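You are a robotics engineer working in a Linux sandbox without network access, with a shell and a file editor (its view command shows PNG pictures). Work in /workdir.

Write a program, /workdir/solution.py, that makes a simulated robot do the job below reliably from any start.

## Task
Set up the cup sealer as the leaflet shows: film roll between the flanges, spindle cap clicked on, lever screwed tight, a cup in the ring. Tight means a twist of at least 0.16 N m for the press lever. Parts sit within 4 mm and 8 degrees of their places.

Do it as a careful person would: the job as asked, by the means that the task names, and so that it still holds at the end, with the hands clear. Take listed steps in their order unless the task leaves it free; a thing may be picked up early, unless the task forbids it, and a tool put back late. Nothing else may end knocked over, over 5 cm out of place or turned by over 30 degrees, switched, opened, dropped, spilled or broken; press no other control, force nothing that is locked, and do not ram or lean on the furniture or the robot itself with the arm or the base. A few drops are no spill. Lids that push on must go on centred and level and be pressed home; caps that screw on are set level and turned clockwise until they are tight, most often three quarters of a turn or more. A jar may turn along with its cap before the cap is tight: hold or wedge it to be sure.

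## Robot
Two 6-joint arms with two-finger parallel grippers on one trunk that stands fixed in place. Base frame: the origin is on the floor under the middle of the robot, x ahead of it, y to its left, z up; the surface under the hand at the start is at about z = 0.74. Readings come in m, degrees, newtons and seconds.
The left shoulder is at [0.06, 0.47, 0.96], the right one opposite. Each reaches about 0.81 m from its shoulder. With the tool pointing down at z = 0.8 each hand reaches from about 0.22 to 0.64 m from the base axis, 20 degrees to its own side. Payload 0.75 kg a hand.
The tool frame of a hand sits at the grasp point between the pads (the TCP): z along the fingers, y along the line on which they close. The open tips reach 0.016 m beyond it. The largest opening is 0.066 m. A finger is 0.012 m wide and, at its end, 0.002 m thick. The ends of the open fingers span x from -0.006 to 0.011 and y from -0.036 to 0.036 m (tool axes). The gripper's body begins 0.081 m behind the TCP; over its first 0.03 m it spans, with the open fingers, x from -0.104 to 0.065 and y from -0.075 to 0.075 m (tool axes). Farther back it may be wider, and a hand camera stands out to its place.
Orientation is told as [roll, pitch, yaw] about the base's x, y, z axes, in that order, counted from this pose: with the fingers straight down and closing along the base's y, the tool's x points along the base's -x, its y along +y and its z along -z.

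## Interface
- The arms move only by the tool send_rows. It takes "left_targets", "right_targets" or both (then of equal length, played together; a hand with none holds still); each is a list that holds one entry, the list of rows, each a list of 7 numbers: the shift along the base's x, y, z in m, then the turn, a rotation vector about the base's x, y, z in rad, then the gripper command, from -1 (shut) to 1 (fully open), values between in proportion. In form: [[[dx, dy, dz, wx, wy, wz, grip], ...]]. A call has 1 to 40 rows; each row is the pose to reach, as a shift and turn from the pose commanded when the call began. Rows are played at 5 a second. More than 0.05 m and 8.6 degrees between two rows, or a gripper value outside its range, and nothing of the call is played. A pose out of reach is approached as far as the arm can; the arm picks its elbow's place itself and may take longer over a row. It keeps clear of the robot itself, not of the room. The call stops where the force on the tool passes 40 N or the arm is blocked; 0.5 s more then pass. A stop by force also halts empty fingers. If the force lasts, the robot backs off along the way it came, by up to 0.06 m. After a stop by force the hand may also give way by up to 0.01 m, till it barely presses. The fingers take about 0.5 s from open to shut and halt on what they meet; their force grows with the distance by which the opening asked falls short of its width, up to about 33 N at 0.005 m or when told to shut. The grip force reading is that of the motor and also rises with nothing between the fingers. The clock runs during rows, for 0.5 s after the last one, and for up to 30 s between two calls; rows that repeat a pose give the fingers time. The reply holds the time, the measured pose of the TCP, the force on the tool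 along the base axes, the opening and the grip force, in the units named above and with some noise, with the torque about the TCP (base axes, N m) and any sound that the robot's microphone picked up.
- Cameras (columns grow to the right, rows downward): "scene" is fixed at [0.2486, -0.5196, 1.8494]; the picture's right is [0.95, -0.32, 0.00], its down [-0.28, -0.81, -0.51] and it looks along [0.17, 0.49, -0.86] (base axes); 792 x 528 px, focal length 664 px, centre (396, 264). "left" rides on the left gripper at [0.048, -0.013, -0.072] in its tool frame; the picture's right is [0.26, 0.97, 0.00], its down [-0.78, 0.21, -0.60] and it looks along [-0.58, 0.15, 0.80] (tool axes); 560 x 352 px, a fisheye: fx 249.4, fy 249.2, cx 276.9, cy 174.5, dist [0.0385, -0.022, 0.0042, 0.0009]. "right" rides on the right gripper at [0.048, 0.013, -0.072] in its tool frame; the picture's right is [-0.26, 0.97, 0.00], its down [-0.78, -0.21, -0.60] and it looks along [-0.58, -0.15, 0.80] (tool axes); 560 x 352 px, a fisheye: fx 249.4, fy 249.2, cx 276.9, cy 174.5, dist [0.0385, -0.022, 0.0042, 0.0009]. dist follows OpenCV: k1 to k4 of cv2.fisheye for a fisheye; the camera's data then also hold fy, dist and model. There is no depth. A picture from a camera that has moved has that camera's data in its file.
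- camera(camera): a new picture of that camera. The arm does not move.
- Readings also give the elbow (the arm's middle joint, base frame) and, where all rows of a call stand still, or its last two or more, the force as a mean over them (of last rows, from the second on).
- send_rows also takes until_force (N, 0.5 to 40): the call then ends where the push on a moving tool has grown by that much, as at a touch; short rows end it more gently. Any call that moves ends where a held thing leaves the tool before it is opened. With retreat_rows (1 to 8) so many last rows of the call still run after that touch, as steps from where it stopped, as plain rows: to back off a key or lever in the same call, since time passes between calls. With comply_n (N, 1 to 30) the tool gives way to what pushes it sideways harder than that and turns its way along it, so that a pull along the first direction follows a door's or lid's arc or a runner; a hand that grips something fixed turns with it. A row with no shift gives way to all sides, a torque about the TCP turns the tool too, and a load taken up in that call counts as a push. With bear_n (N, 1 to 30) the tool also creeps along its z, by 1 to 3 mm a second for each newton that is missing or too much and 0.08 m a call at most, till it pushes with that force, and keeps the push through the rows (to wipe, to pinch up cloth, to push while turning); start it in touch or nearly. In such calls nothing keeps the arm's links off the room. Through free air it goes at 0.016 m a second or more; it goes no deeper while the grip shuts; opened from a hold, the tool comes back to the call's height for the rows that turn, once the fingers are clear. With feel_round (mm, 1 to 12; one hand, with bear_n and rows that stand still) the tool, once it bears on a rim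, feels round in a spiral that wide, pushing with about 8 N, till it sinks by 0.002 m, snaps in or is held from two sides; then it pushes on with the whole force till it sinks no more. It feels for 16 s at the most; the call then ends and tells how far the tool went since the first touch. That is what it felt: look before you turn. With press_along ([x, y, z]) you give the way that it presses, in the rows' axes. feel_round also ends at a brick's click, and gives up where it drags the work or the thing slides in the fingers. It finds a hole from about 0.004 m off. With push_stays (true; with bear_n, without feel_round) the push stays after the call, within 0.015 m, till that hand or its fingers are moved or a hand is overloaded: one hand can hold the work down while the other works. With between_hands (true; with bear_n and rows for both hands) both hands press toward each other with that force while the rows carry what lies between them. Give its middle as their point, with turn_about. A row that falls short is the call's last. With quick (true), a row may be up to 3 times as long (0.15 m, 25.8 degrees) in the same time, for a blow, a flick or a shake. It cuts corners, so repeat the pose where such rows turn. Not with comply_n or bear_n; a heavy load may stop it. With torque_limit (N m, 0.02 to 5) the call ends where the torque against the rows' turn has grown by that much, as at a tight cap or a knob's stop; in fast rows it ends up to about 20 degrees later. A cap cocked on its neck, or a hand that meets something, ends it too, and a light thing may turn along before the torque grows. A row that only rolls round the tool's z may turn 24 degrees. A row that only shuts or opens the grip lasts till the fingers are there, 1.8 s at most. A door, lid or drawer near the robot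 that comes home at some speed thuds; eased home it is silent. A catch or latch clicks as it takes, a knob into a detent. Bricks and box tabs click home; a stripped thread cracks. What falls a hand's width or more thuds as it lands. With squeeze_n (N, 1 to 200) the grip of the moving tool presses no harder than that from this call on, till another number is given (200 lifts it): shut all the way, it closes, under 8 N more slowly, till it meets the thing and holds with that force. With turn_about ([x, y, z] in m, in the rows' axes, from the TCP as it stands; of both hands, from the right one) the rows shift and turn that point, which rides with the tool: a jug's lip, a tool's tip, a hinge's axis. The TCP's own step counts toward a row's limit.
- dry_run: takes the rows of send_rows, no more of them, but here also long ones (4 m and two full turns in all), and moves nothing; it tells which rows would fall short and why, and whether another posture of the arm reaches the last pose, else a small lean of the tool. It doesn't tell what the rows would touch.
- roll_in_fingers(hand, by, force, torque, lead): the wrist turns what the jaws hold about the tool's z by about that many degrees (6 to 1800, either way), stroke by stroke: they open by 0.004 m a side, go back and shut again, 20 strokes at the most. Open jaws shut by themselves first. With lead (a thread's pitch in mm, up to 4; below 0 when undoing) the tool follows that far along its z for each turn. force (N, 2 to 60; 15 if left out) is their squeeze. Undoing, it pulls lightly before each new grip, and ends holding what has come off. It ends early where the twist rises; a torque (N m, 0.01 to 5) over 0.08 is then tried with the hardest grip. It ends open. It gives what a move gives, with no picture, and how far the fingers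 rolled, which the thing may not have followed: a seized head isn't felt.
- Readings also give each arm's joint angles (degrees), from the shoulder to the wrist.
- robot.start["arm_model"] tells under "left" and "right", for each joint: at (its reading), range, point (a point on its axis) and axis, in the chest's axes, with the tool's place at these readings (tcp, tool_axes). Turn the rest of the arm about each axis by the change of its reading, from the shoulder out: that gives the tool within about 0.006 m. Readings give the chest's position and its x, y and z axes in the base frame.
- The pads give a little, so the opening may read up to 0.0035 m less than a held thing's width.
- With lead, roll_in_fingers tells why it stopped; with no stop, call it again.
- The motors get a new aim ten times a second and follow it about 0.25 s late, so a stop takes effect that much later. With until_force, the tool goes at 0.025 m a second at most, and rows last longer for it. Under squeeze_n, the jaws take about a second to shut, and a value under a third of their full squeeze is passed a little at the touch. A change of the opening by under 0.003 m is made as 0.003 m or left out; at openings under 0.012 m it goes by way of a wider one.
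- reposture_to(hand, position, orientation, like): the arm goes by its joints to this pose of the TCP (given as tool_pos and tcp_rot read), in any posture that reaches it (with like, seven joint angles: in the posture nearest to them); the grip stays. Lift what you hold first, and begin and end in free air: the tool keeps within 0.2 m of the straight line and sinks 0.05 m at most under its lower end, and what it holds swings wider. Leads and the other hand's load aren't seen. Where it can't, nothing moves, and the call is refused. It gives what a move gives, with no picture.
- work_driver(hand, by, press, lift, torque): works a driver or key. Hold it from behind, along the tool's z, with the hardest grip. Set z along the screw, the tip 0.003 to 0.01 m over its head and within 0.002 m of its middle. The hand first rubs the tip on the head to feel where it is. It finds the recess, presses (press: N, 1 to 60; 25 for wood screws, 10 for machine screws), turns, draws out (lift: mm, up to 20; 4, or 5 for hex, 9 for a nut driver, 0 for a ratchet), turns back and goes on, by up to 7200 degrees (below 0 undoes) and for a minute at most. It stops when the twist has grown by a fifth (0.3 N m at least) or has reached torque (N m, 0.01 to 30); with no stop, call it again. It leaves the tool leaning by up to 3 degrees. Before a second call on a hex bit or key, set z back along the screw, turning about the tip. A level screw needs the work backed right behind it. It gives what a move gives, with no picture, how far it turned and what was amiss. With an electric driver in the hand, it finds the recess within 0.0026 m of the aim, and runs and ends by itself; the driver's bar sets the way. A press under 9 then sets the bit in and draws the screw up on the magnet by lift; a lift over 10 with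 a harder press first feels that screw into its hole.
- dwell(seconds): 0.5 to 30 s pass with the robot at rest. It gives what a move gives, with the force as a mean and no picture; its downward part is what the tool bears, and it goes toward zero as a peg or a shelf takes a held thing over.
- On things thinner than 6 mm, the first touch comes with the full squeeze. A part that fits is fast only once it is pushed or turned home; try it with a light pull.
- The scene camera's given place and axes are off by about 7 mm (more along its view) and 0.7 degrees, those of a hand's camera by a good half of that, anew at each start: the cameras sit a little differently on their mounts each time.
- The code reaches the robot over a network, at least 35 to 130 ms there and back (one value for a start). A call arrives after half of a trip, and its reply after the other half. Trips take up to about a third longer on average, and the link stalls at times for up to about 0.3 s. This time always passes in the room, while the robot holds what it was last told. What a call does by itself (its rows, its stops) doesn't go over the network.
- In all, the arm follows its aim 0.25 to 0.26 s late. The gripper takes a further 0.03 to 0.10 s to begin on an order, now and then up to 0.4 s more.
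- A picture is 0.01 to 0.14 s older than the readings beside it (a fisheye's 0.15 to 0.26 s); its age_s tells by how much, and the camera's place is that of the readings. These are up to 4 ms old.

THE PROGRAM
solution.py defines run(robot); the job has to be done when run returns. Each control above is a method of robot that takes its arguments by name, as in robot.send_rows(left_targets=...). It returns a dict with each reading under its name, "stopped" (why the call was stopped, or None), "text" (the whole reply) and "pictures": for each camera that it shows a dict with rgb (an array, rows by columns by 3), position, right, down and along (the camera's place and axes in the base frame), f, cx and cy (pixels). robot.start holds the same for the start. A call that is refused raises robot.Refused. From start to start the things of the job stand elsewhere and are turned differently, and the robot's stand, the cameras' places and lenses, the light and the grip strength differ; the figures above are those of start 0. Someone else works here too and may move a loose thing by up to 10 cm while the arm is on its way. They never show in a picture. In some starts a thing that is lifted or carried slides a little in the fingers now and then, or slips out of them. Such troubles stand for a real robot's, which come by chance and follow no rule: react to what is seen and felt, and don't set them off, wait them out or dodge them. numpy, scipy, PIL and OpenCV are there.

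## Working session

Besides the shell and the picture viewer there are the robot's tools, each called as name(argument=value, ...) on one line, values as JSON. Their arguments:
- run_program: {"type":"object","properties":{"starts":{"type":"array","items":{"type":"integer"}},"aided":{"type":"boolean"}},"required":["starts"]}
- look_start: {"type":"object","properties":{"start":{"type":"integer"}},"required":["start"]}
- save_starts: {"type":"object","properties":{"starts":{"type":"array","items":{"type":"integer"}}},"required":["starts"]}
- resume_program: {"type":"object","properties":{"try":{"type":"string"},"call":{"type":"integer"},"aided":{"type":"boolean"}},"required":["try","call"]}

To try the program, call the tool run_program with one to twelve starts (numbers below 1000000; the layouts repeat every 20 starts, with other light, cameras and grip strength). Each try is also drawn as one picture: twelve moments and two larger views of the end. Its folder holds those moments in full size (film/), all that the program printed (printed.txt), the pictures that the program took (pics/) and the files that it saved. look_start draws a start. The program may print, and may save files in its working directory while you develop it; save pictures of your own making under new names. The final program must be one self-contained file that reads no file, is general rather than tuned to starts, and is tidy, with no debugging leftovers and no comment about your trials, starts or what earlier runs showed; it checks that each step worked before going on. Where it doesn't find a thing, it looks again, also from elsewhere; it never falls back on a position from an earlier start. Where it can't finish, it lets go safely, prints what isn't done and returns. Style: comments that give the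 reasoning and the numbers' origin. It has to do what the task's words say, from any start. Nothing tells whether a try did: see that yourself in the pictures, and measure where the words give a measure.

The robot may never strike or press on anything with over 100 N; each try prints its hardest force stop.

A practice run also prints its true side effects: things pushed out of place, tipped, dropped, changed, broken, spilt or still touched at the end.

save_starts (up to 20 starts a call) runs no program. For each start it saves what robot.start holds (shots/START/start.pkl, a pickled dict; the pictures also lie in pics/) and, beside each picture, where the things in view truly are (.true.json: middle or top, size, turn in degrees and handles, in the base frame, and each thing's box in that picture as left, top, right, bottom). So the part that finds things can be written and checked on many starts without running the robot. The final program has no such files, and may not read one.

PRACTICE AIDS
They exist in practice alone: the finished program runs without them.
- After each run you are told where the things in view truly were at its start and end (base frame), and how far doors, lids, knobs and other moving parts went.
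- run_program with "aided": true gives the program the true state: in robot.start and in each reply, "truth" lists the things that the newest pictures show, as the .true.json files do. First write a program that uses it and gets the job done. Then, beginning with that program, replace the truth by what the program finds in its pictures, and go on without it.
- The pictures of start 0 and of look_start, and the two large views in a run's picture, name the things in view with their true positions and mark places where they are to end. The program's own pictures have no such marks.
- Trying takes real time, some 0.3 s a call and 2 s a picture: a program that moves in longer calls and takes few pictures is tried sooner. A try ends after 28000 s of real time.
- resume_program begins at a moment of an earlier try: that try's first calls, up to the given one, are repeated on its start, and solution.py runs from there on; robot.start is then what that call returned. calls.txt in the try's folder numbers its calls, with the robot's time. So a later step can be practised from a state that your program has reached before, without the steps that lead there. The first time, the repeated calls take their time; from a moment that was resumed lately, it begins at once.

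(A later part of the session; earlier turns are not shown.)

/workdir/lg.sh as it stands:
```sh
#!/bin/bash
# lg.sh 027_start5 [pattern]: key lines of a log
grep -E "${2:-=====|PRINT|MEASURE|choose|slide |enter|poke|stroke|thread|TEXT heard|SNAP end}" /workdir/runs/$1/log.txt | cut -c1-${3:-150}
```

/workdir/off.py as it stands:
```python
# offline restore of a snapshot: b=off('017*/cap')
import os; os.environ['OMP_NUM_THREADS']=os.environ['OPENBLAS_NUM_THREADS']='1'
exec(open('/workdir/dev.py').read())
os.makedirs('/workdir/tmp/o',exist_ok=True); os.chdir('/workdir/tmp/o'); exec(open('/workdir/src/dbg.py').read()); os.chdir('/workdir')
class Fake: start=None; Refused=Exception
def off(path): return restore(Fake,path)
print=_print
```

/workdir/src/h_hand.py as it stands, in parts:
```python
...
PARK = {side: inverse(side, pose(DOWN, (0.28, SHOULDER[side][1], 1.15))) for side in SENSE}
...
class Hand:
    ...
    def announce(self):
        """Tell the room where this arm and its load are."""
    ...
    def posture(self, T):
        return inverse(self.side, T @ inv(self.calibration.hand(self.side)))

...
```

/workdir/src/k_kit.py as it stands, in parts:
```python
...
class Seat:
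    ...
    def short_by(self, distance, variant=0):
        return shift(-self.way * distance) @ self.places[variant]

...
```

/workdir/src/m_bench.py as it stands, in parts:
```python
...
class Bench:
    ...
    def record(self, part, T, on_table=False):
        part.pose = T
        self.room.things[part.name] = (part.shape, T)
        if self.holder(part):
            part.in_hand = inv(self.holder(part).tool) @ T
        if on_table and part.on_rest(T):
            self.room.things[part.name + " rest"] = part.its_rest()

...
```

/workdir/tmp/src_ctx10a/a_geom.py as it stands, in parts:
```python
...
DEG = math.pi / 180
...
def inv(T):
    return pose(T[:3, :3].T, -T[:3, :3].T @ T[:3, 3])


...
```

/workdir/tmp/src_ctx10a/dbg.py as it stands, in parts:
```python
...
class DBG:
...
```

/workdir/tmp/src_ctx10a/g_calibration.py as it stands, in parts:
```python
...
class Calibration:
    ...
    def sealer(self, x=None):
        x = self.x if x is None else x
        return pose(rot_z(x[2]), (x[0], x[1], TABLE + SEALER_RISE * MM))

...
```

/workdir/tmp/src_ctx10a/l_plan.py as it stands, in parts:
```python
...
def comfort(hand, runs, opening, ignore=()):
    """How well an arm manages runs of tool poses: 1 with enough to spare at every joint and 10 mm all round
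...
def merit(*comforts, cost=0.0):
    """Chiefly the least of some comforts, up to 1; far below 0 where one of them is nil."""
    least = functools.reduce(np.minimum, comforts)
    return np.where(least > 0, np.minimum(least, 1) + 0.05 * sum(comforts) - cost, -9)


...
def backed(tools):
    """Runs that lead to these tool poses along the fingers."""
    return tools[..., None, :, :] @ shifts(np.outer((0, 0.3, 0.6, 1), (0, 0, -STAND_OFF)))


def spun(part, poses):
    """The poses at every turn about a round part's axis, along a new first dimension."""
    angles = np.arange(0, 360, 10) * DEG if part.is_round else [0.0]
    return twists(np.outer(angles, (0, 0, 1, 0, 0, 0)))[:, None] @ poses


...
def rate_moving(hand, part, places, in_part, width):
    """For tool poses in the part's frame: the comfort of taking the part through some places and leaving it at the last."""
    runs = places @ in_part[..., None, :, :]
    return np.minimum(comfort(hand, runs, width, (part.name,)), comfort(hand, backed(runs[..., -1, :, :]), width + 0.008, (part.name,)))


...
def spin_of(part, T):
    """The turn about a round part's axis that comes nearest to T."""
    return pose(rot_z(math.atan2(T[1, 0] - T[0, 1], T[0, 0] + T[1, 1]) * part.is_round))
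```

```bash
cd /workdir && cp solution.py tmp/solution_040.py && cat sm.sh && ./sm.sh 040 | cut -c1-230
```

```text
#!/bin/bash
# sm.sh 036: incidents of all starts of a run
for d in /workdir/runs/$1_start*; do echo "#### $(basename $d) $(grep -c 'PRINT done' $d/log.txt) done, $(tail -1 $d/log.txt | cut -c1-7) s, narrow routes $(grep -c ROUTE $d/log.txt)"; grep -E "PRINT [^d]|TEXT heard: [^s]|HOLD False|enter False|caught False|Traceback" $d/log.txt | sed 's/the commanded pose is now the measured one//; s/(the readings are from after the stop)//' | cut -c1-${2:-210} | head -${3:-14}; done
#### 040_start40 10 done, 2107.6  s, narrow routes 11
 805.9 PRINT winder: the winder has not stayed in its place | finish<install
1176.5 PRINT pan: the right arm was stopped: stopped in row 12 (right hand): the force on the tool passed its limit at 40 N ;  | send<follow<trace<line<g<poke<finish<install
1238.0 PRINT pan: the right arm was stopped: stopped in row 11 (right hand): the force on the tool passed its limit at 40 N ;  | send<follow<trace<line<g<poke<finish<install
1305.3 PRINT pan: the left arm was stopped: stopped in row 4 (left hand): the force on the tool passed its limit at 45 N ;  | send<follow<trace<poke<finish<install
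1442.0 PRINT ring: the ring is not where it was | close_fit<take<pick<bring<install
#### 040_start42 10 done, 1782.3  s, narrow routes 1
#### 040_start43 10 done, 1575.1  s, narrow routes 0
#### 040_start45 10 done, 1753.5  s, narrow routes 0
 274.4 PRINT inner flange: the left arm was stopped: stopped in row 8 (left hand): the force on the tool passed its limit at 40 N ;  | send<follow<trace<line<g<slide<g<slide_on<finish<install
#### 040_start47 10 done, 1644.0  s, narrow routes 0
#### 040_start49 10 done, 1617.2  s, narrow routes 0
#### 040_start51 10 done, 1762.5  s, narrow routes 3
 259.0 PRINT inner flange: the left arm was stopped: stopped in row 6 (left hand): the force on the tool passed its limit at 40 N ;  | send<follow<trace<line<g<slide<g<slide_on<finish<install
1203.1 PRINT lever: the lever is not where it was | close_fit<pick<bring<install
#### 040_start54 10 done, 1812.7  s, narrow routes 0
 258.0 PRINT inner flange: the left arm was stopped: stopped in row 6 (left hand): the force on the tool passed its limit at 44 N ;  | send<follow<trace<line<g<slide<g<slide_on<finish<install
```

```bash
cd /workdir && for s in 45 51 54; do echo "#### $s"; ./lg.sh 040_start$s "" 200 | awk '/===== inner/{f=1} /===== film/{f=0} f' | grep -v "travel\|fit f\|settle\|SNAP" | tail -32; done
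```

```text
#### 45
 116.3 ===== inner flange
 116.3 choose inner flange 1.11 right 0 p [-36.2   3.3   2. ] z [0.9 0.3 0. ]
 142.9 choose inner flange 1.11 right 0 p [-20.7  29.8   2. ] z [ 0.9 -0.5  0. ]
 217.7  enter True depth 9.1
 220.6  slide to 144.0: short 143.0
 234.1 MEASURE inner flange short 143.2 aside 0.0 tilt 0.6
 234.1 slide inner flange 0.12 to 0 left 1 p [-9.   5.2 17.8] z [ 0.8 -0.5 -0.3]
 274.4 PRINT inner flange: the left arm was stopped: stopped in row 8 (left hand): the force on the tool passed its limit at 40 N (the readings are from after the stop); the commanded pose is now the 
 308.6 MEASURE inner flange short 17.6 aside 0.5 tilt 1.4
 308.6 slide inner flange 1.13 to 0 left 0 p [38.4 -2.5  2. ] z [-0.8 -0.6  0. ]
 327.3  slide to 0.0: short 0.3
 341.0 MEASURE inner flange short 1.1 aside 0.5 tilt 1.2
 341.0 PRINT done: inner flange | 
#### 51
 110.0 ===== inner flange
 110.0 choose inner flange 0.88 right 0 p [-36.    7.9   2. ] z [ 0.9 -0.4  0. ]
 135.0 choose inner flange 0.88 right 0 p [-34.  14.   2.] z [ 0.8 -0.6  0. ]
 200.3  enter True depth 9.0
 202.8  slide to 156.0: short 158.3
 217.3 MEASURE inner flange short 159.2 aside 0.7 tilt 1.8
 217.3 slide inner flange 0.47 to 0 left 0 p [-28.7  31.8   2. ] z [ 0.8 -0.6  0. ]
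 259.0 PRINT inner flange: the left arm was stopped: stopped in row 6 (left hand): the force on the tool passed its limit at 40 N (the readings are from after the stop); the commanded pose is now the 
 307.2 MEASURE inner flange short 132.1 aside 0.6 tilt 1.4
 307.2 slide inner flange 0.90 to 0 left 0 p [44.8  9.5  2. ] z [-0.9 -0.4  0. ]
 338.0  slide to 0.0: short 1.3
 347.7 MEASURE inner flange short 0.8 aside 0.5 tilt 0.5
 347.7 PRINT done: inner flange | 
#### 54
 112.1 ===== inner flange
 112.1 choose inner flange 0.88 right 0 p [-36.8   1.6   2. ] z [ 1.  -0.3  0. ]
 136.1 choose inner flange 0.88 right 0 p [-36.    7.9   2. ] z [ 0.9 -0.4  0. ]
 201.3  enter True depth 10.0
 203.8  slide to 156.0: short 157.6
 218.8 MEASURE inner flange short 159.3 aside 0.6 tilt 2.4
 218.8 slide inner flange 0.39 to 0 left 0 p [-41.   10.3   2. ] z [ 0.8 -0.6  0. ]
 258.0 PRINT inner flange: the left arm was stopped: stopped in row 6 (left hand): the force on the tool passed its limit at 44 N (the readings are from after the stop); the commanded pose is now the 
 306.3 MEASURE inner flange short 141.4 aside 0.7 tilt 1.4
 306.3 slide inner flange 0.77 to 0 left 0 p [40.4 21.6  2. ] z [-1.  -0.3  0. ]
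 340.7  slide to 0.0: short 0.7
 354.4 MEASURE inner flange short 1.0 aside 0.8 tilt 1.3
 354.4 PRINT done: inner flange | 
```

```bash
cd /workdir && awk '$1>=217 && $1<=340' runs/040_start51/log.txt | cut -c1-200; grep -n "" runs/040_start51/calls.txt | sed -n 1,3p | cut -c1-300
```

```text
 217.3   travel r [ 40.  30.  56.  -4.  43. -65.] err [ 0.1 -0.2  0.1 -0.1 -0.  -0.1]
 217.3   fit f006 fit<measure share 0.79 agree 0.79 (0.82/117 0.76/133) z [ 0.2  0.  -1.3  0.2 -0.5 -0.2] sealer 0.74/115 0.69/197
 217.3 MEASURE inner flange short 159.2 aside 0.7 tilt 1.8
 217.3 slide inner flange 0.47 to 0 left 0 p [-28.7  31.8   2. ] z [ 0.8 -0.6  0. ]
 226.9   travel r [  0. -24.  96.   0. 108.   0.] err [-0.2 -0.3  0.   0.  -0.2  0.3]
 237.0   travel l [ 61.  42.  51. -74.  62.  85.] err [-0.  -0.4  0.2  0.5 -0.2 -0.3]
 237.0   fit f007 fit<close_fit share 0.78 agree 0.78 (0.82/117 0.76/134 0.77/117) z [ 0.  -0.   0.1 -0.1 -0.4 -0. ] sealer 0.74/115 0.69/197 0.70/225
 239.6   line l err [0.9 0.1 1.1] F [-4.5  5.5 -1. ] q [ 58.  49.  40. -71.  61.  79.]
 239.6   settle 1.3 [0.9 0.1 1.1]
 239.6   fit f008 fit<close_fit share 0.72 agree 0.72 (0.55/143 0.76/139 0.78/114 0.80/138) z [ 0.1  0.  -0.1 -0.2 -0.5 -0. ] sealer 0.74/115 0.69/197 0.70/225 0.70/188
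 242.7   line l err [-0.1 -0.2 -2.6] F [ 4.  -6.1  2.7] q [ 56.  55.  31. -69.  61.  75.]
 245.5   settle 0.5 [-0.  -0.2  0.4]
 249.5   TEXT stopped in row 9 (left hand): the force on the tool passed its limit at 47 N (the readings are from after the stop); the commanded pose is now the measured one
 257.2   wiggle 0.002 3.0 [-3.2 -3.5  4.9] F [ 1.9 -8.2  0.6]
 259.0   TEXT stopped in row 6 (left hand): the force on the tool passed its limit at 40 N (the readings are from after the stop); the commanded pose is now the measured one
 259.0 PRINT inner flange: the left arm was stopped: stopped in row 6 (left hand): the force on the tool passed its limit at 40 N (the readings are from after the stop); the commanded pose is now the 
 260.3   grip 3.5 force 22.2
 261.6   grip 16.5 force 0.1
 264.6   line l err [ -0.1  -1.5 -14.7] F [ 0.2 -0.6 -1.7] q [ 59.  34.  67. -78.  56.  96.]
 273.4   travel l [ -0. -24.  96.  -0. 108.  -0.] err [-0.5 -1.2  0.1 -0.3 -0.4  0.9]
 280.9   travel r [  33.   35.   52.   25.   39. -117.] err [ 0.1  0.4 -0.6 -0.1  0.4 -0. ]
 289.0   travel r [43. 33. 52.  4. 41. 43.] err [ 0.1  0.   1.  -0.1 -0.5 -0. ]
 289.0   fit f009 fit<<lambda> share 0.21 agree 0.20 (0.20/71 0.21/96) z [ 2.1 -0.  -0.1  1.3  0.7 -3.6] sealer 0.72/220 0.73/236
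 289.0   fit f010 fit<<lambda> share 0.27 agree 0.27 (0.26/67 0.27/100) z [-1.1  0.  -0.9  0.9  0.6 -2.1] sealer 0.72/220 0.73/236
 289.0   fit f011 fit<<lambda> share 0.23 agree 0.24 (0.27/74 0.20/101) z [ 1.3 -0.  -0.5  0.9  1.6 -4.9] sealer 0.72/220 0.73/236
 289.0   fit f012 fit<<lambda> share 0.26 agree 0.25 (0.23/68 0.27/101) z [-1.2  0.  -1.   0.9  1.3 -2. ] sealer 0.72/220 0.73/236
 289.0   fit f013 fit<<lambda> share 0.18 agree 0.17 (0.10/87 0.24/109) z [ 0.9 -0.  -0.7 -1.   1.4 -3. ] sealer 0.72/220 0.73/236
 289.0   fit f014 fit<<lambda> share 0.26 agree 0.25 (0.24/68 0.27/101) z [-1.2  0.  -1.2  0.9  2.  -2. ] sealer 0.72/220 0.73/236
 289.0   fit f015 fit<<lambda> share 0.19 agree 0.20 (0.30/79 0.09/89) z [ 0.4 -0.   0.2  1.  -1.2 -3.9] sealer 0.72/220 0.73/236
 289.0   fit f016 fit<<lambda> share 0.24 agree 0.24 (0.25/80 0.24/110) z [ 0.3 -0.  -0.3  0.1  2.2 -2.5] sealer 0.72/220 0.73/236
 289.0   fit f017 fit<<lambda> share 0.19 agree 0.20 (0.30/80 0.09/89) z [ 0.7 -0.   0.3  0.8 -0.5 -3.7] sealer 0.72/220 0.73/236
 289.0   fit f018 fit<<lambda> share 0.25 agree 0.25 (0.32/88 0.17/83) z [ 1.  -0.   1.3 -0.1 -2.  -0.9] sealer 0.72/220 0.73/236
 289.0   fit f019 fit<<lambda> share 0.23 agree 0.23 (0.31/86 0.15/82) z [ 0.5 -0.   1.8  0.3 -3.1 -2.7] sealer 0.72/220 0.73/236
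 289.0   fit f020 fit<<lambda> share 0.23 agree 0.23 (0.28/94 0.17/83) z [ 0.9 -0.   0.4 -0.1 -1.9 -1. ] sealer 0.72/220 0.73/236
 289.0   fit f021 fit<<lambda> share 0.24 agree 0.24 (0.32/87 0.15/84) z [ 0.6 -0.   0.9  0.5 -1.6 -2.7] sealer 0.72/220 0.73/236
 289.0   fit f022 fit<<lambda> share 0.23 agree 0.23 (0.28/93 0.18/85) z [ 0.6 -0.  -0.1  0.1 -1.4 -1. ] sealer 0.72/220 0.73/236
 289.0   fit f023 fit<<lambda> share 0.23 agree 0.23 (0.32/88 0.15/85) z [ 0.7 -0.   0.5  0.5 -0.8 -2.6] sealer 0.72/220 0.73/236
 289.0   fit f024 fit<<lambda> share 0.23 agree 0.23 (0.27/95 0.18/86) z [ 0.7 -0.  -0.2  0.1 -0.6 -1.1] sealer 0.72/220 0.73/236
 289.0   fit f025 fit<<lambda> share 0.23 agree 0.23 (0.30/91 0.16/86) z [ 0.5 -0.  -0.   0.4  0.5 -2.8] sealer 0.72/220 0.73/236
 289.0   fit f026 fit<<lambda> share 0.23 agree 0.23 (0.28/91 0.19/96) z [-0.5  0.  -1.   0.3 -0.2 -1.3] sealer 0.72/220 0.73/236
 289.0   fit f027 fit<<lambda> share 0.23 agree 0.22 (0.28/94 0.16/88) z [ 0.3 -0.  -0.8  0.4  1.9 -2.9] sealer 0.72/220 0.73/236
 289.0   fit f028 fit<<lambda> share 0.22 agree 0.22 (0.28/95 0.17/94) z [ 0.1 -0.  -0.4  0.2  0.8 -1.2] sealer 0.72/220 0.73/236
 289.0   fit f029 fit<<lambda> share 0.22 agree 0.22 (0.27/96 0.17/93) z [ 0.3 -0.  -1.7  0.3  3.2 -2.9] sealer 0.72/220 0.73/236
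 289.0   fit f030 fit<<lambda> share 0.81 agree 0.81 (0.85/130 0.77/116) z [ 0.1 -0.  -0.1 -0.  -5.2 -0.1] sealer 0.72/220 0.73/236
 289.0   fit f031 fit<<lambda> share 0.20 agree 0.20 (0.30/113 0.10/110) z [ 0.9 -0.   0.4 -0.5 -1.6 -2.3] sealer 0.72/220 0.73/236
 289.0   fit f032 fit<<lambda> share 0.81 agree 0.81 (0.85/130 0.77/116) z [ 0.1 -0.  -0.1 -0.  -4.4 -0.1] sealer 0.72/220 0.73/236
 289.0   fit f033 fit<<lambda> share 0.22 agree 0.23 (0.39/99 0.07/106) z [ 1.2 -0.   0.6 -0.  -0.4 -1. ] sealer 0.72/220 0.73/236
 289.0   fit f034 fit<<lambda> share 0.81 agree 0.81 (0.85/130 0.77/116) z [ 0.1 -0.  -0.1 -0.  -3.6 -0.1] sealer 0.72/220 0.73/236
 289.0   fit f035 fit<<lambda> share 0.81 agree 0.81 (0.85/130 0.77/116) z [ 0.2 -0.  -0.3 -0.  -6.9 -0.2] sealer 0.72/220 0.73/236
 289.0   fit f036 fit<<lambda> share 0.81 agree 0.81 (0.85/130 0.77/116) z [ 0.1 -0.  -0.1 -0.  -2.8 -0.1] sealer 0.72/220 0.73/236
 289.0   fit f037 fit<<lambda> share 0.81 agree 0.81 (0.85/130 0.77/116) z [ 0.2 -0.  -0.3 -0.  -4.9 -0.2] sealer 0.72/220 0.73/236
 289.0   fit f038 fit<<lambda> share 0.81 agree 0.81 (0.85/130 0.77/116) z [ 0.1 -0.  -0.1 -0.  -2.  -0.1] sealer 0.72/220 0.73/236
 289.0   fit f039 fit<<lambda> share 0.81 agree 0.81 (0.85/130 0.77/116) z [ 0.2 -0.  -0.3  0.  -3.  -0.2] sealer 0.72/220 0.73/236
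 289.0   fit f040 fit<<lambda> share 0.81 agree 0.81 (0.85/130 0.77/116) z [ 0.1 -0.  -0.1  0.  -1.2 -0.1] sealer 0.72/220 0.73/236
 289.0   fit f041 fit<<lambda> share 0.81 agree 0.81 (0.85/130 0.77/116) z [ 0.2 -0.  -0.3  0.  -1.  -0.2] sealer 0.72/220 0.73/236
 289.0   fit f042 fit<<lambda> share 0.81 agree 0.81 (0.85/130 0.77/116) z [ 0.1 -0.  -0.1  0.  -0.4 -0.1] sealer 0.72/220 0.73/236
 289.0   fit f043 fit<<lambda> share 0.81 agree 0.81 (0.85/130 0.77/116) z [ 0.2 -0.  -0.3  0.   1.  -0.2] sealer 0.72/220 0.73/236
 289.0   fit f044 fit<<lambda> share 0.81 agree 0.81 (0.85/130 0.77/116) z [ 0.1 -0.  -0.1  0.   0.4 -0.1] sealer 0.72/220 0.73/236
 289.0   fit f045 fit<<lambda> share 0.81 agree 0.81 (0.85/130 0.77/116) z [ 0.2 -0.  -0.3  0.1  3.  -0.2] sealer 0.72/220 0.73/236
 289.0   fit f046 fit<<lambda> share 0.81 agree 0.81 (0.85/130 0.77/116) z [ 0.1 -0.  -0.1  0.   1.2 -0.1] sealer 0.72/220 0.73/236
 289.0   fit f047 fit<<lambda> share 0.81 agree 0.81 (0.85/131 0.77/116) z [ 0.2 -0.  -0.4  0.1  5.  -0.1] sealer 0.72/220 0.73/236
 289.0   fit f048 fit<<lambda> share 0.81 agree 0.81 (0.85/130 0.77/116) z [ 0.1 -0.  -0.1  0.   2.  -0.1] sealer 0.72/220 0.73/236
 289.0   fit f049 fit<<lambda> share 0.65 agree 0.64 (0.79/134 0.49/117) z [ 0.7 -0.   0.4  0.   6.7 -0.2] sealer 0.72/220 0.73/236
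 289.0   fit f050 fit<<lambda> share 0.81 agree 0.81 (0.85/130 0.77/116) z [ 0.1 -0.  -0.1  0.   2.8 -0.1] sealer 0.72/220 0.73/236
 289.0   fit f051 fit<<lambda> share 0.23 agree 0.22 (0.31/158 0.14/126) z [-0.2  0.  -0.5  0.2  3.4  0.7] sealer 0.72/220 0.73/236
 289.0   fit f052 fit<<lambda> share 0.81 agree 0.81 (0.85/130 0.77/116) z [ 0.1 -0.  -0.1  0.   3.6 -0.1] sealer 0.72/220 0.73/236
 289.0   fit f053 fit<<lambda> share 0.24 agree 0.21 (0.34/180 0.09/120) z [-2.3  0.   2.3 -0.4  1.9  0.8] sealer 0.72/220 0.73/236
 289.0   fit f054 fit<<lambda> share 0.81 agree 0.81 (0.85/130 0.77/116) z [ 0.1 -0.  -0.1  0.1  4.4 -0.1] sealer 0.72/220 0.73/236
 289.0   fit f055 fit<<lambda> share 0.24 agree 0.21 (0.34/180 0.08/122) z [-2.4  0.   2.1 -0.3  3.8  0.8] sealer 0.72/220 0.73/236
 289.0   fit f056 fit<<lambda> share 0.25 agree 0.21 (0.35/164 0.08/105) z [-2.2  0.   2.2 -0.2  2.4  0. ] sealer 0.72/220 0.73/236
 289.0   adopt f057 48 best agree 0.81 share 0.81 colour 0.84 support 200 [ 619.    34.7 1053.9]
 289.0 FIND find_in_seat inner flange True [ 619.    34.7 1053.9] [  2.8 100.    1.5]
 307.2   travel r [  34.   35.   51.   24.   40. -116.] err [-0.  -0.1  0.2  0.2  0.1 -0.1]
 307.2   fit f058 fit<measure share 0.80 agree 0.80 (0.76/115 0.84/129) z [ 0. -0.  0.  0.  0. -0.] sealer 0.74/234 0.70/205
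 307.2 MEASURE inner flange short 132.1 aside 0.6 tilt 1.4
 307.2 slide inner flange 0.90 to 0 left 0 p [44.8  9.5  2. ] z [-0.9 -0.4  0. ]
 317.2   travel r [  0. -24.  96.   0. 108.   0.] err [-0.   0.1 -0.2 -0.2 -0.2  0.1]
 325.3   travel l [  58.   34.   56.  -61.   60. -106.] err [ 0.4 -0.3 -0.  -0.2 -0.2  0.2]
 325.3   fit f059 fit<close_fit share 0.79 agree 0.79 (0.75/117 0.84/131 0.77/123) z [ 0.2 -0.  -0.  -0.  -0.1  0.1] sealer 0.74/234 0.70/205 0.72/323
 328.0   line l err [0.3 1.2 0.8] F [-3.   4.3 -2.1] q [  55.   40.   49.  -59.   58. -110.]
 328.0   settle 1.5 [0.3 1.2 0.8]
 328.0   fit f060 fit<close_fit share 0.80 agree 0.79 (0.75/118 0.84/132 0.78/123 0.81/149) z [ 0.1 -0.   0.  -0.  -0.   0. ] sealer 0.74/234 0.70/205 0.72/323 0.74/225
 331.1   line l err [-0.1  0.3 -0.6] F [ 1.4 -2.   0.5] q [  53.   44.   43.  -58.   58. -113.]
 331.1   settle 0.7 [-0.1  0.3 -0.6]
 338.0   line l err [-1.1 -1.4 -0.1] F [-1.9 -2.6  0.4] q [ 43.  21.  82. -68.  42. -97.]
 338.0  slide to 0.0: short 1.3
 339.2   grip 3.0 force 22.4
1:1 3.4 s reposture_to
2:2 5.2 s reposture_to
3:3 11.6 s send_rows
```

```bash
cd /workdir && for s in 40 42 43 47 49; do echo "#### $s"; awk '/===== inner/{f=1} /===== film/{f=0} f' runs/040_start$s/log.txt | grep "slide\|MEASURE\|line l\|line r" | tail -9| cut -c1-170; done
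```

```text
#### 40
 215.6   line r err [ 0.7  1.2 -6.2] F [2.  3.8 0.8] q [ 65.  41.  53. -80.  65.  88.]
 223.9 MEASURE inner flange short 144.8 aside 0.5 tilt 1.2
 223.9 slide inner flange 1.11 to 0 left 0 p [-15.1  36.9   2. ] z [ 0.6 -0.8  0. ]
 247.9   line l err [-1.2  0.1  1.6] F [-1.7  3.2 -0.5] q [ 60.  35.  58. -62.  61.  79.]
 250.9   line l err [-0.8  0.5  1.4] F [-2.4  5.5 -1.2] q [ 58.  38.  54. -61.  60.  77.]
 260.2   line l err [-1.3 -0.2  0.7] F [-2.2 -3.6 -0.3] q [ 47.  14.  93. -71.  45.  89.]
 260.2  slide to 0.0: short 0.1
 265.6   line l err [ 1.9 -0.9 -3. ] F [ 2.6 -3.9  1.2] q [ 53.   7.  98. -69.  51.  89.]
 273.6 MEASURE inner flange short 0.9 aside 0.6 tilt 0.6
#### 42
 255.0   line r err [ 0.5 -0.5 -2. ] F [ 1.1  0.8 -1.8] q [ 62.  40.  63. -92.  62. 102.]
 261.1 MEASURE inner flange short 61.3 aside 0.6 tilt 0.9
 261.1 slide inner flange 1.01 to 0 left 0 p [-42.5  17.1   2. ] z [ 0.8 -0.6  0. ]
 284.1   line l err [-0.2  1.2  0.1] F [-0.6  0.1  1.4] q [ 59.  44.  55. -91.  58.  99.]
 287.1   line l err [ 0.  -0.4 -5. ] F [ 5.  -6.6 -0.6] q [ 57.  49.  47. -89.  56.  95.]
 293.7   line l err [-0.3 -0.2 -0.2] F [-1.5 -4.6 -0.4] q [ 53.  37.  68. -97.  53. 106.]
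 293.7  slide to 0.0: short -0.1
 299.3   line l err [ 0.8 -1.7 -5.1] F [-0.3  0.1 -1.9] q [ 59.  31.  80. -98.  59. 111.]
 305.9 MEASURE inner flange short 1.5 aside 0.9 tilt 1.5
#### 43
 217.5   line r err [ 1.1  0.6 -4.4] F [ 1.9  3.  -0.3] q [ 58.  36.  60. -75.  50.  85.]
 226.0 MEASURE inner flange short 160.3 aside 0.3 tilt 0.7
 226.0 slide inner flange 0.82 to 0 left 0 p [-40.3  -1.8   2. ] z [ 0.6 -0.8  0. ]
 248.4   line l err [-0.5 -0.7 -2.3] F [-5.1  7.3 -1.9] q [ 57.  46.  51. -95.  56.  98.]
 252.7   line l err [-0.3 -1.1  2.6] F [ 4.  -5.8  1.6] q [ 54.  51.  42. -93.  54.  93.]
 263.4   line l err [-0.4 -0.1  1.2] F [-4.  -1.9 -1.3] q [  43.   24.   90. -113.   48.  123.]
 263.4  slide to 0.0: short 0.3
 268.7   line l err [ 0.3 -2.  -6.1] F [-0.7  1.7 -2.5] q [  48.   17.  101. -111.   54.  125.]
 274.8 MEASURE inner flange short 0.6 aside 0.5 tilt 0.5
#### 47
 277.2   line l err [ 0.2 -1.6 -6.3] F [ 0.1 -1.9 -0.9] q [ 39.  14.  89. -41.  21. -33.]
 288.8 MEASURE inner flange short 17.4 aside 1.3 tilt 1.7
 288.8 slide inner flange 1.12 to 0 left 0 p [-27.8  26.6   2. ] z [ 1.  -0.1  0. ]
 299.4   line l err [-0.5  0.3  3.4] F [-0.4  0.8 -0.2] q [ 49.  30.  62. -50.  57.  68.]
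 303.8   line l err [-0.9  0.4  2.5] F [ 0.3 -2.3 -0.1] q [ 47.  33.  60. -50.  54.  68.]
 309.8   line l err [-0.6 -0.4 -0.5] F [-1.6 -3.5 -0.9] q [ 46.  30.  66. -51.  51.  68.]
 309.8  slide to 0.0: short 0.4
 315.3   line l err [ 1.3  0.2 -2.2] F [ 3.  -3.7  1.3] q [ 50.  22.  73. -53.  55.  71.]
 322.8 MEASURE inner flange short 0.8 aside 0.8 tilt 0.6
#### 49
 256.2   line l err [ 0.3 -1.4 -9. ] F [ 1.  -3.5 -0.6] q [  50.   19.  101. -113.   56.  127.]
 264.2 MEASURE inner flange short 2.9 aside 0.6 tilt 1.1
 264.2 slide inner flange 1.12 to 0 left 0 p [-36.6  25.2   2. ] z [1.  0.1 0. ]
 273.1   line l err [1.4 0.1 0.7] F [-0.9  1.1 -1.3] q [ 42.  22.  68. -34.  57.  53.]
 277.4   line l err [-1.   0.2  0.5] F [-1.6  1.6 -1. ] q [ 41.  25.  67. -34.  55.  52.]
 280.7   line l err [-1.6  0.   1.1] F [ 3.  -6.5 -0.5] q [ 41.  25.  67. -34.  56.  52.]
 280.7  slide to 0.0: short 0.2
 286.2   line l err [ 0.8 -1.6 -5.9] F [ 3.7 -4.4  1.6] q [ 45.  19.  69. -35.  62.  53.]
 291.0 MEASURE inner flange short 1.1 aside 0.6 tilt 1.3
```

```bash
cd /workdir && grep -n "WELL_BENT\|LOWEST\|HIGHEST" src/d_arm.py && cat dev.py && cat > tmp/t_sl.py <<'EOF'
exec(open('/workdir/off.py').read())
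import sys
for path,short in (('040_start51/inner_flange',.159),('040_start45/inner_flange',.143),('040_start54/inner_flange',.159)):
    b=off(path); part=b.P['inner flange']; DBG.on=False
    for h in b.hands: h.read=PARK[h.side]; h.announce()
    b.record(part,b.calibration.sealer()@part.seat.short_by(short))
    print(path)
    for hand in b.hands:
        for gi,grips in enumerate(part.grips):
            in_part = spun(part, grips.poses)
            costs = np.broadcast_to(grips.costs, in_part.shape[:2])
            taking = comfort(hand, backed(part.pose @ in_part), grips.opening)
            in_part, costs, taking = in_part[taking > 0], costs[taking > 0], taking[taking > 0]
            if not len(taking): continue
            out=[]
            for end in (0,.06,.1,.12,.135):
                places = np.array([hand.calibration.sealer() @ part.seat.short_by(d) for d in np.linspace(short, end, 4)])
                moving = rate_moving(hand, part, places @ spin_of(part, inv(places[0]) @ part.pose), in_part, grips.width)
                r=merit(taking,moving,cost=.3*costs); k=r.argmax()
                el=hand.posture(places @ spin_of(part, inv(places[0]) @ part.pose)@in_part[k])[:,2]/DEG
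                out.append('%.0f: %.2f el %.0f'%(end*1000,r[k],el.min()))
            print('  ',hand.side,gi,' | '.join(out))
EOF
python3 tmp/t_sl.py
```

```text
73:LOWEST = np.array([-100, -95, 24, -165, 16, -168]) * DEG
74:HIGHEST = np.array([100, 66, 168, 165, 120, 168]) * DEG
75:WELL_BENT = 48 * DEG  # with a straighter elbow, the joints' friction alone reads as 25 N and more, near the stop at 40 N
80:    return np.minimum(Q - LOWEST, HIGHEST - Q).min(-1)
# dev helpers: loads src modules into this namespace
import pickle,json,sys,os,time,glob
for f in ['head']+sorted(os.path.basename(p)[:-3] for p in glob.glob('/workdir/src/[a-z]_*.py')):
    exec(compile(open(f'/workdir/src/{f}.py').read(),f'/workdir/src/{f}.py','exec'))
from PIL import Image, ImageDraw
from mont import mont
np.set_printoptions(precision=4,suppress=True,linewidth=170)
def overlay(view,items,scale=2,crop=None,flip=True,ignore=()):
    im=cv2.resize(view.rgb,None,fx=scale,fy=scale,interpolation=cv2.INTER_CUBIC).copy()
    cols=[(0,255,0),(255,0,255),(0,255,255),(255,255,0),(255,60,60),(80,120,255)]
    allp=[]
    for i,(shape,M) in enumerate(items):
        o=Outline(view,shape,M,ignore); allp.append(o.pixels)
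        for p in o.pixels:
            q=(p+.5)*scale-.5
            cv2.circle(im,(int(q[0]*16),int(q[1]*16)),12,cols[i%6],-1,cv2.LINE_AA,4)
    I=Image.fromarray(im)
    if crop=='auto':
        p=np.concatenate(allp)
        if len(p): c=(p.min(0)+p.max(0))/2; w=max((p.max(0)-p.min(0)).max()/2+12,30); crop=(c[0]-w,c[1]-w,c[0]+w,c[1]+w)
        else: crop=None
    if crop is not None: I=I.crop([int(c*scale) for c in crop])
    return I.rotate(180) if flip and view.dist is not None else I
040_start51/inner_flange
   right 0 0: -9.00 el 11 | 60: -9.00 el 11 | 100: -9.00 el 11 | 120: -9.00 el 11 | 135: -9.00 el 11
   left 0 0: 0.78 el 40 | 60: 0.63 el 40 | 100: 0.73 el 40 | 120: 0.55 el 36 | 135: 0.55 el 36
   left 1 0: 0.14 el 41 | 60: 0.50 el 45 | 100: 0.85 el 45 | 120: 1.03 el 45 | 135: 1.07 el 46
040_start45/inner_flange
   right 0 0: -9.00 el 11 | 60: -9.00 el 11 | 100: 0.18 el 28 | 120: 0.70 el 39 | 135: 0.92 el 45
   left 1 0: 0.12 el 32 | 60: 0.39 el 32 | 100: 0.42 el 47 | 120: 0.65 el 38 | 135: 0.92 el 47
040_start54/inner_flange
   right 0 0: -9.00 el 11 | 60: -9.00 el 11 | 100: -9.00 el 11 | 120: -9.00 el 11 | 135: -9.00 el 11
   left 0 0: 0.63 el 37 | 60: 0.57 el 36 | 100: 0.61 el 37 | 120: 0.47 el 35 | 135: 0.47 el 35
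   left 1 0: 0.17 el 38 | 60: 0.51 el 43 | 100: 0.86 el 43 | 120: 0.97 el 44 | 135: 0.99 el 45
```

```bash
cd /workdir && awk '/===== pan/{f=1} /===== ring/{f=0} f' runs/040_start40/log.txt | grep -v "fit f\|settle\|SNAP\|travel" | cut -c1-170
```

```text
 932.8 ===== pan
 932.8 choose pan 0.58 left 1 p [ -2.6 -48.   21.7] z [ 0.3  0.  -1. ]
 953.4 choose pan 0.58 left 1 p [ -2.6 -48.   21.7] z [ 0.3  0.  -1. ]
 967.0   line l err [-0.3 -0.1  0.2] F [ 0.   0.3 -1.9] q [-13.  17. 131.  -2.  47.  -7.]
 969.9   line l err [ 0.1  0.5 -0.4] F [ 1.3  0.7 -2.2] q [-14.  20. 133.  -3.  42.  -7.]
 974.9   line l err [0.9 0.3 2.6] F [-1.2  0.2 -1.1] q [-14.   9. 132.  -2.  54.  -7.]
 974.9   HOLD True turn [-0.  -1.9 -0.1] shift [-0.3 -1.1  0.4]
 979.0   HOLD True turn [ 0.2 -0.8 -0.1] shift [ 0.4 -0.4  0.7]
 981.8   line l err [-1.1 -0.2  0.1] F [-1.6 -0.7 -2.4] q [-23.  14. 143.  17.  39.  22.]
 985.2   line l err [0.8 0.3 0.3] F [ 0.8  1.3 -2.9] q [-23.  16. 143.  18.  37.  21.]
 985.2  enter True depth -0.3
 986.8   line l err [ 1.   0.5 -0.7] F [ 1.9  0.3 -2.4] q [-23.  16. 143.  18.  37.  21.]
 986.8  slide to 0.0: short -0.6
 988.0   grip 2.4 force 24.7
 989.5   grip 15.4 force 0.1
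 992.5   line l err [0.4 1.2 1.2] F [0.7 0.2 0.1] q [-26.   5. 139.  13.  52.  24.]
 992.5 choose pan 0.74 left 0 p [-52.7   0.   35.8] z [ 0.2  0.  -1. ]
 995.1 choose pan 0.74 left 0 p [-52.7   0.   35.8] z [ 0.2  0.  -1. ]
1008.3   line l err [-0.5  0.  -0.9] F [ 1.   0.  -1.5] q [ -18.   13.  132.    8.   43. -145.]
1011.1   line l err [ 0.1 -0.4  0.2] F [-0.8 -0.5 -2. ] q [ -17.   16.  133.    8.   39. -144.]
1016.1   line l err [0.3 0.3 0.7] F [ 0.   0.3 -3.2] q [ -17.    6.  131.    6.   51. -141.]
1016.1   HOLD True turn [-0.3 -2.  -0. ] shift [-0.6 -0.   2.3]
1016.1   ROUTE margin 0.02 None
1016.1   ROUTE margin 0.014 5
1069.8   HOLD True turn [0.5 1.  0.9] shift [ 0.4  0.3 -1.8]
1073.0   line l err [ 0.6 -0.7  0.2] F [-0.8  3.1 -2.5] q [ 69.  22. 108. -11.  47.  78.]
1075.4   line l err [ 0.  -0.1  0.6] F [-1.4  2.9 -2.5] q [ 69.  24. 109. -12.  45.  78.]
1078.0   line l err [0.3 0.2 1.3] F [ 0.7  1.6 -0.3] q [ 71.  28. 104. -14.  52.  80.]
1083.5   line l err [-0.2  1.5  0.6] F [-0.6  4.3 -0.7] q [ 71.  29. 102. -13.  54.  80.]
1086.8   line l err [-0.4  1.  -0.4] F [-1.5  5.6 -1.2] q [ 69.  26. 109. -12.  43.  80.]
1086.8  tuck [-0.4 -2.5 -0.4]
1088.4   line l err [ 0.5 -1.3  0.1] F [ 0.1 -0.2 -1.5] q [ 69.  26. 109. -12.  42.  79.]
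1088.4  slide to 36.0: short 35.5
1089.6   grip 49.6 force 24.9
1091.2   grip 62.4 force 0.0
1094.0   line l err [ 0.2 -1.4 -2.2] F [ 1.1 -4.6  0. ] q [ 70.  19. 107. -11.  51.  78.]
1103.4 MEASURE pan short 34.8 aside 0.2 tilt 1.8
1103.4 poke pan right merit -0.18 rating 0.52 short 35 end 14 [ 0.2  0.1 -1. ] [ 0.3  0.3 -0.9]
1103.4 poke pan left merit -0.25 rating 0.45 short 35 end 14 [ 0.2 -0.1 -1. ] [ 0.3 -0.2 -0.9]
1113.7   grip 66.0 force 0.1
1128.6   line r err [ 1.6 -0.6  2.6] F [-2.2 -9.  -0.7] q [ 77.  56.  50. -10.  65.  83.]
1135.7   grip 66.0 force 0.1
1140.9   line r err [-0.9 -2.2 -7.9] F [ 0.8  0.6 -0.9] q [ 78.  50.  52. -10.  70.  83.]
1148.3 MEASURE pan short 10.2 aside 2.3 tilt 2.1
1148.3 poke pan right merit 0.58 rating 0.58 short 10 end 0 [ 0.1  1.  -0.3] [ 0.2  1.  -0.3]
1148.3 poke pan left merit -9.00 rating -0.20 short 10 end 10 [1.  0.1 0. ] [1.  0.1 0. ]
1151.1   grip 66.0 force 0.0
1151.1   ROUTE margin 0.02 None
1151.1   ROUTE margin 0.014 4
1176.5   TEXT stopped in row 12 (right hand): the force on the tool passed its limit at 40 N (the readings are from after the stop); the commanded pose is now the measure
1176.5 PRINT pan: the right arm was stopped: stopped in row 12 (right hand): the force on the tool passed its limit at 40 N (the readings are from after the stop); the co
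1179.3   line r err [-2.5 -3.4 -2.6] F [-0.7 -0.1 -0.7] q [ 56.  39. 121. 147.  57. 152.]
1207.7   adopt f092 24 best agree 0.76 share 0.76 colour 0.93 support 165 [308.8 101.5 768.8]
1207.7 FIND find_in_seat pan True [308.8 101.5 768.8] [-2.4 -3.8 99.9]
1218.3 MEASURE pan short 11.1 aside 1.0 tilt 3.9
1218.3 poke pan right merit 0.57 rating 0.57 short 11 end 0 [ 0.1  1.  -0.3] [ 0.2  1.  -0.2]
1218.3 poke pan left merit 0.44 rating 0.44 short 11 end 0 [ 0.1 -1.  -0.3] [ 0.2 -0.9 -0.3]
1221.3   grip 66.0 force 0.0
1238.0   TEXT stopped in row 11 (right hand): the force on the tool passed its limit at 40 N (the readings are from after the stop); the commanded pose is now the measure
1238.0 PRINT pan: the right arm was stopped: stopped in row 11 (right hand): the force on the tool passed its limit at 40 N (the readings are from after the stop); the co
1241.0   line r err [ 0.8 -3.2 -2.7] F [ 0.1 -1.  -1.4] q [ 55.  40. 119. 145.  56. 156.]
1255.1   adopt f119 24 best agree 0.74 share 0.74 colour 0.74 support 144 [305.4 102.8 769.2]
1255.1 FIND find_in_seat pan True [305.4 102.8 769.2] [ 3.4  1.9 99.9]
1264.2 MEASURE pan short 13.2 aside 2.4 tilt 2.7
1264.2 poke pan right merit 0.44 rating 0.44 short 13 end 0 [ 0.1  1.  -0.2] [ 0.2  1.  -0.3]
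1264.2 poke pan left merit 0.55 rating 0.55 short 13 end 0 [ 0.  -1.  -0.2] [ 0.2 -1.  -0.2]
1277.2   grip 66.0 force 0.1
1277.2   ROUTE margin 0.02 None
1277.2   ROUTE margin 0.014 3
1299.6   line l err [ 2.5  7.3 -3.3] F [-6.8 19.3 -2.5] q [ 34.  40. 138. 127.  75. 146.]
1305.3   TEXT stopped in row 4 (left hand): the force on the tool passed its limit at 45 N (the readings are from after the stop); the commanded pose is now the measured 
1305.3 PRINT pan: the left arm was stopped: stopped in row 4 (left hand): the force on the tool passed its limit at 45 N (the readings are from after the stop); the comma
1308.1   line l err [0.4 3.  1.3] F [ 0.9 -1.   1.5] q [ 21.  37. 144. 114.  77. 144.]
1309.0   ROUTE margin 0.02 3
1339.0   adopt f146 24 best agree 0.78 share 0.78 colour 0.76 support 148 [309.  102.  769.2]
1339.0 FIND find_in_seat pan True [309.  102.  769.2] [  1.6  -1.4 100. ]
1354.4 MEASURE pan short 10.0 aside 1.2 tilt 1.6
1354.4 poke pan right merit 0.44 rating 0.44 short 10 end 0 [ 0.1  1.  -0.2] [ 0.2  0.9 -0.3]
1354.4 poke pan left merit 0.51 rating 0.51 short 10 end 0 [ 0.1 -0.9 -0.3] [ 0.3 -0.9 -0.3]
1364.3   grip 66.0 force 0.0
1364.3   ROUTE margin 0.02 None
1364.3   ROUTE margin 0.014 3
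1387.2   line l err [-2.   0.8 -3.8] F [-1.6  0.9 -3.2] q [ 36.  38. 138. 130.  69. 159.]
1394.5   grip 66.0 force 0.1
1399.5   line l err [ 1.4 -0.5  3.7] F [-0.1 -0.9  0.8] q [ 25.  32. 146. 119.  72. 156.]
1399.5   ROUTE margin 0.02 None
1399.5   ROUTE margin 0.014 4
1428.5 MEASURE pan short 0.1 aside 1.5 tilt 0.6
1428.5 PRINT done: pan | 
```

```bash
cd /workdir && awk '/===== winder/{f=1} /===== pan/{f=0} f' runs/040_start40/log.txt | grep -v "settle\|SNAP\|travel\|<lambda>" | cut -c1-190
```

```text
 705.3 ===== winder
 705.3 choose winder 0.81 left 0 p [-7.  0. 58.] z [ 1. -0.  0.]
 723.6   fit f037 fit<close_fit share 0.81 agree 0.81 (0.81/64) z [-0.4  0.  -0.2  0.2 -0.5 -0.4] sealer -
 723.6 choose winder 0.81 left 0 p [-6.9 -1.2 58. ] z [1.  0.2 0. ]
 732.9   fit f038 fit<close_fit share 0.81 agree 0.81 (0.81/64 0.81/86) z [ 0.2 -0.   0.1 -0.2 -0.2 -0. ] sealer - -
 735.5   line l err [-1.2  0.8  2.1] F [-7.7  0.9 -0.5] q [10. 47. 69.  1. 75. 95.]
 738.4   fit f039 fit<close_fit share 0.80 agree 0.80 (0.81/64 0.81/86 0.78/99) z [-0.   0.  -0.  -0.1  0.  -0. ] sealer - - -
 741.3   line l err [-1.8  0.5  0. ] F [-6.6  1.7 -1.4] q [10. 49. 71.  1. 71. 95.]
 747.8   line l err [-0.8 -0.1 -2.4] F [ 0.4  1.2 -1.9] q [10. 43. 69.  2. 78. 95.]
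 747.8   fit f040 check_hold<check_hold share 0.83 agree 0.83 (0.83/61) z [-0.   0.3 -0.  -0.2  0.2  0.1] sealer -
 747.8   HOLD True turn [-0.   1.  -0.1] shift [-0.5  0.2  0.2]
 784.2   fit f041 check_hold<check_hold share 0.75 agree 0.77 (0.82/63 0.65/105 0.84/68) z [ 0.1 -0.3  0.2  0.2 -0.5 -0. ] sealer 0.77/443 0.71/440 0.74/311
 784.2   HOLD True turn [ 0.1 -0.9  0.3] shift [ 0.4 -0.6 -0. ]
 787.4   line l err [-0.8 -1.   1.4] F [-0.1 -0.7 -2.2] q [ 46.  14.  78. -15.  74. 139.]
 793.5   line l err [ 0.7 -1.8  3. ] F [-0.6 -0.8  0.5] q [ 46.  14.  80. -15.  72. 140.]
 793.5  enter True depth 6.4
 795.5   line l err [ 1.  -2.5  2. ] F [-4.4  1.9 12.4] q [ 47.  15.  80. -15.  71. 141.]
 795.5  slide to 0.0: short 2.4
 796.7   grip 14.6 force 25.1
 798.1   grip 27.6 force 0.0
 800.9   line l err [ 1.4  0.6 -1.2] F [ 0.7 -1.4  0. ] q [ 48.  12.  74. -15.  81. 140.]
 805.9   fit f042 fit<measure share 0.84 agree 0.84 (0.85/78 0.84/95) z [-1.9 -0.  -0.2 -0.6 -0.2  2.5] sealer 0.74/485 0.72/247
 805.9 MEASURE winder short 10.5 aside 2.9 tilt 6.1
 805.9 PRINT winder: the winder has not stayed in its place | finish<install
 826.0   adopt f047 4 best agree 0.76 share 0.76 colour 0.98 support 234 [ 428.9   88.3 1021.5]
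 826.0 FIND find_in_seat winder True [ 428.9   88.3 1021.5] [ -0.2  99.5 -10.3]
 826.0 choose winder 1.16 left 0 p [6.6 2.4 0. ] z [-0.9 -0.3  0. ]
 858.4   fit f048 fit<close_fit share 0.76 agree 0.76 (0.76/149) z [-0.2 -0.  -0.1 -0.2 -0.  -0.5] sealer 0.71/283
 858.4 choose winder 1.16 left 0 p [6.1 3.5 0. ] z [-0.9 -0.5  0. ]
 872.1   fit f049 fit<close_fit share 0.75 agree 0.75 (0.74/150 0.76/150) z [ 0.2 -0.   0.   0.1  0.3  0.6] sealer 0.71/283 0.76/238
 874.7   line l err [ 0.9  0.4 -1. ] F [-1.4 -0.8 -1.1] q [ 65.  11.  99. -67.  56.  12.]
 874.7   fit f050 fit<close_fit share 0.76 agree 0.76 (0.74/150 0.76/150 0.77/166) z [-0.  0.  0.  0. -0. -0.] sealer 0.71/283 0.76/238 0.74/179
 877.5   line l err [ 0.5 -1.1  0. ] F [ 2.3 -4.5  1.5] q [ 62.  14.  98. -68.  53.  13.]
 882.5   line l err [0.2 2.  3.2] F [ 0.5 -1.1  0.6] q [ 62.  10.  91. -62.  58.   1.]
 882.5   fit f051 check_hold<check_hold share 0.83 agree 0.83 (0.83/83) z [ 0.  -0.3  0.3 -0.2 -0.3 -0.2] sealer 0.72/189
 882.5   HOLD True turn [ 0.1 -0.9  0.5] shift [-0.5 -0.4 -0.5]
 911.2   fit f052 check_hold<check_hold share 0.75 agree 0.75 (0.79/84 0.69/70 0.77/50) z [-0.   0.5 -0.2 -0.1  0.3  0.2] sealer 0.75/316 0.71/450 0.75/361
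 911.2   HOLD True turn [-0.1  1.5 -0.3] shift [-0.3  0.3  0.4]
 914.3   line l err [0.5 0.  0.7] F [ 1.8 -3.5  0.9] q [ 54.  19.  73. -25.  71. -31.]
 917.3   line l err [ 0.1 -0.7  1.1] F [-0.2 -0.5 -1. ] q [ 54.  19.  76. -25.  68. -29.]
 917.3  enter True depth 8.9
 919.0   line l err [ 0.4 -0.8 -0.6] F [-0.8 -1.7 13.2] q [ 54.  20.  77. -26.  67. -29.]
 919.0  slide to 0.0: short -0.5
 920.2   grip 14.6 force 25.1
 921.8   grip 27.6 force 0.0
 924.8   line l err [ 0.2  0.6 -3.5] F [ 2.4 -2.7  1.9] q [ 57.  16.  73. -26.  75. -30.]
 932.8   fit f053 fit<measure share 0.78 agree 0.78 (0.79/146 0.77/147) z [ 0.1 -0.   0.1 -0.2  0.4 -0.2] sealer 0.74/424 0.77/623
 932.8 MEASURE winder short -0.7 aside 0.2 tilt 0.3
 932.8 PRINT done: winder | 
```

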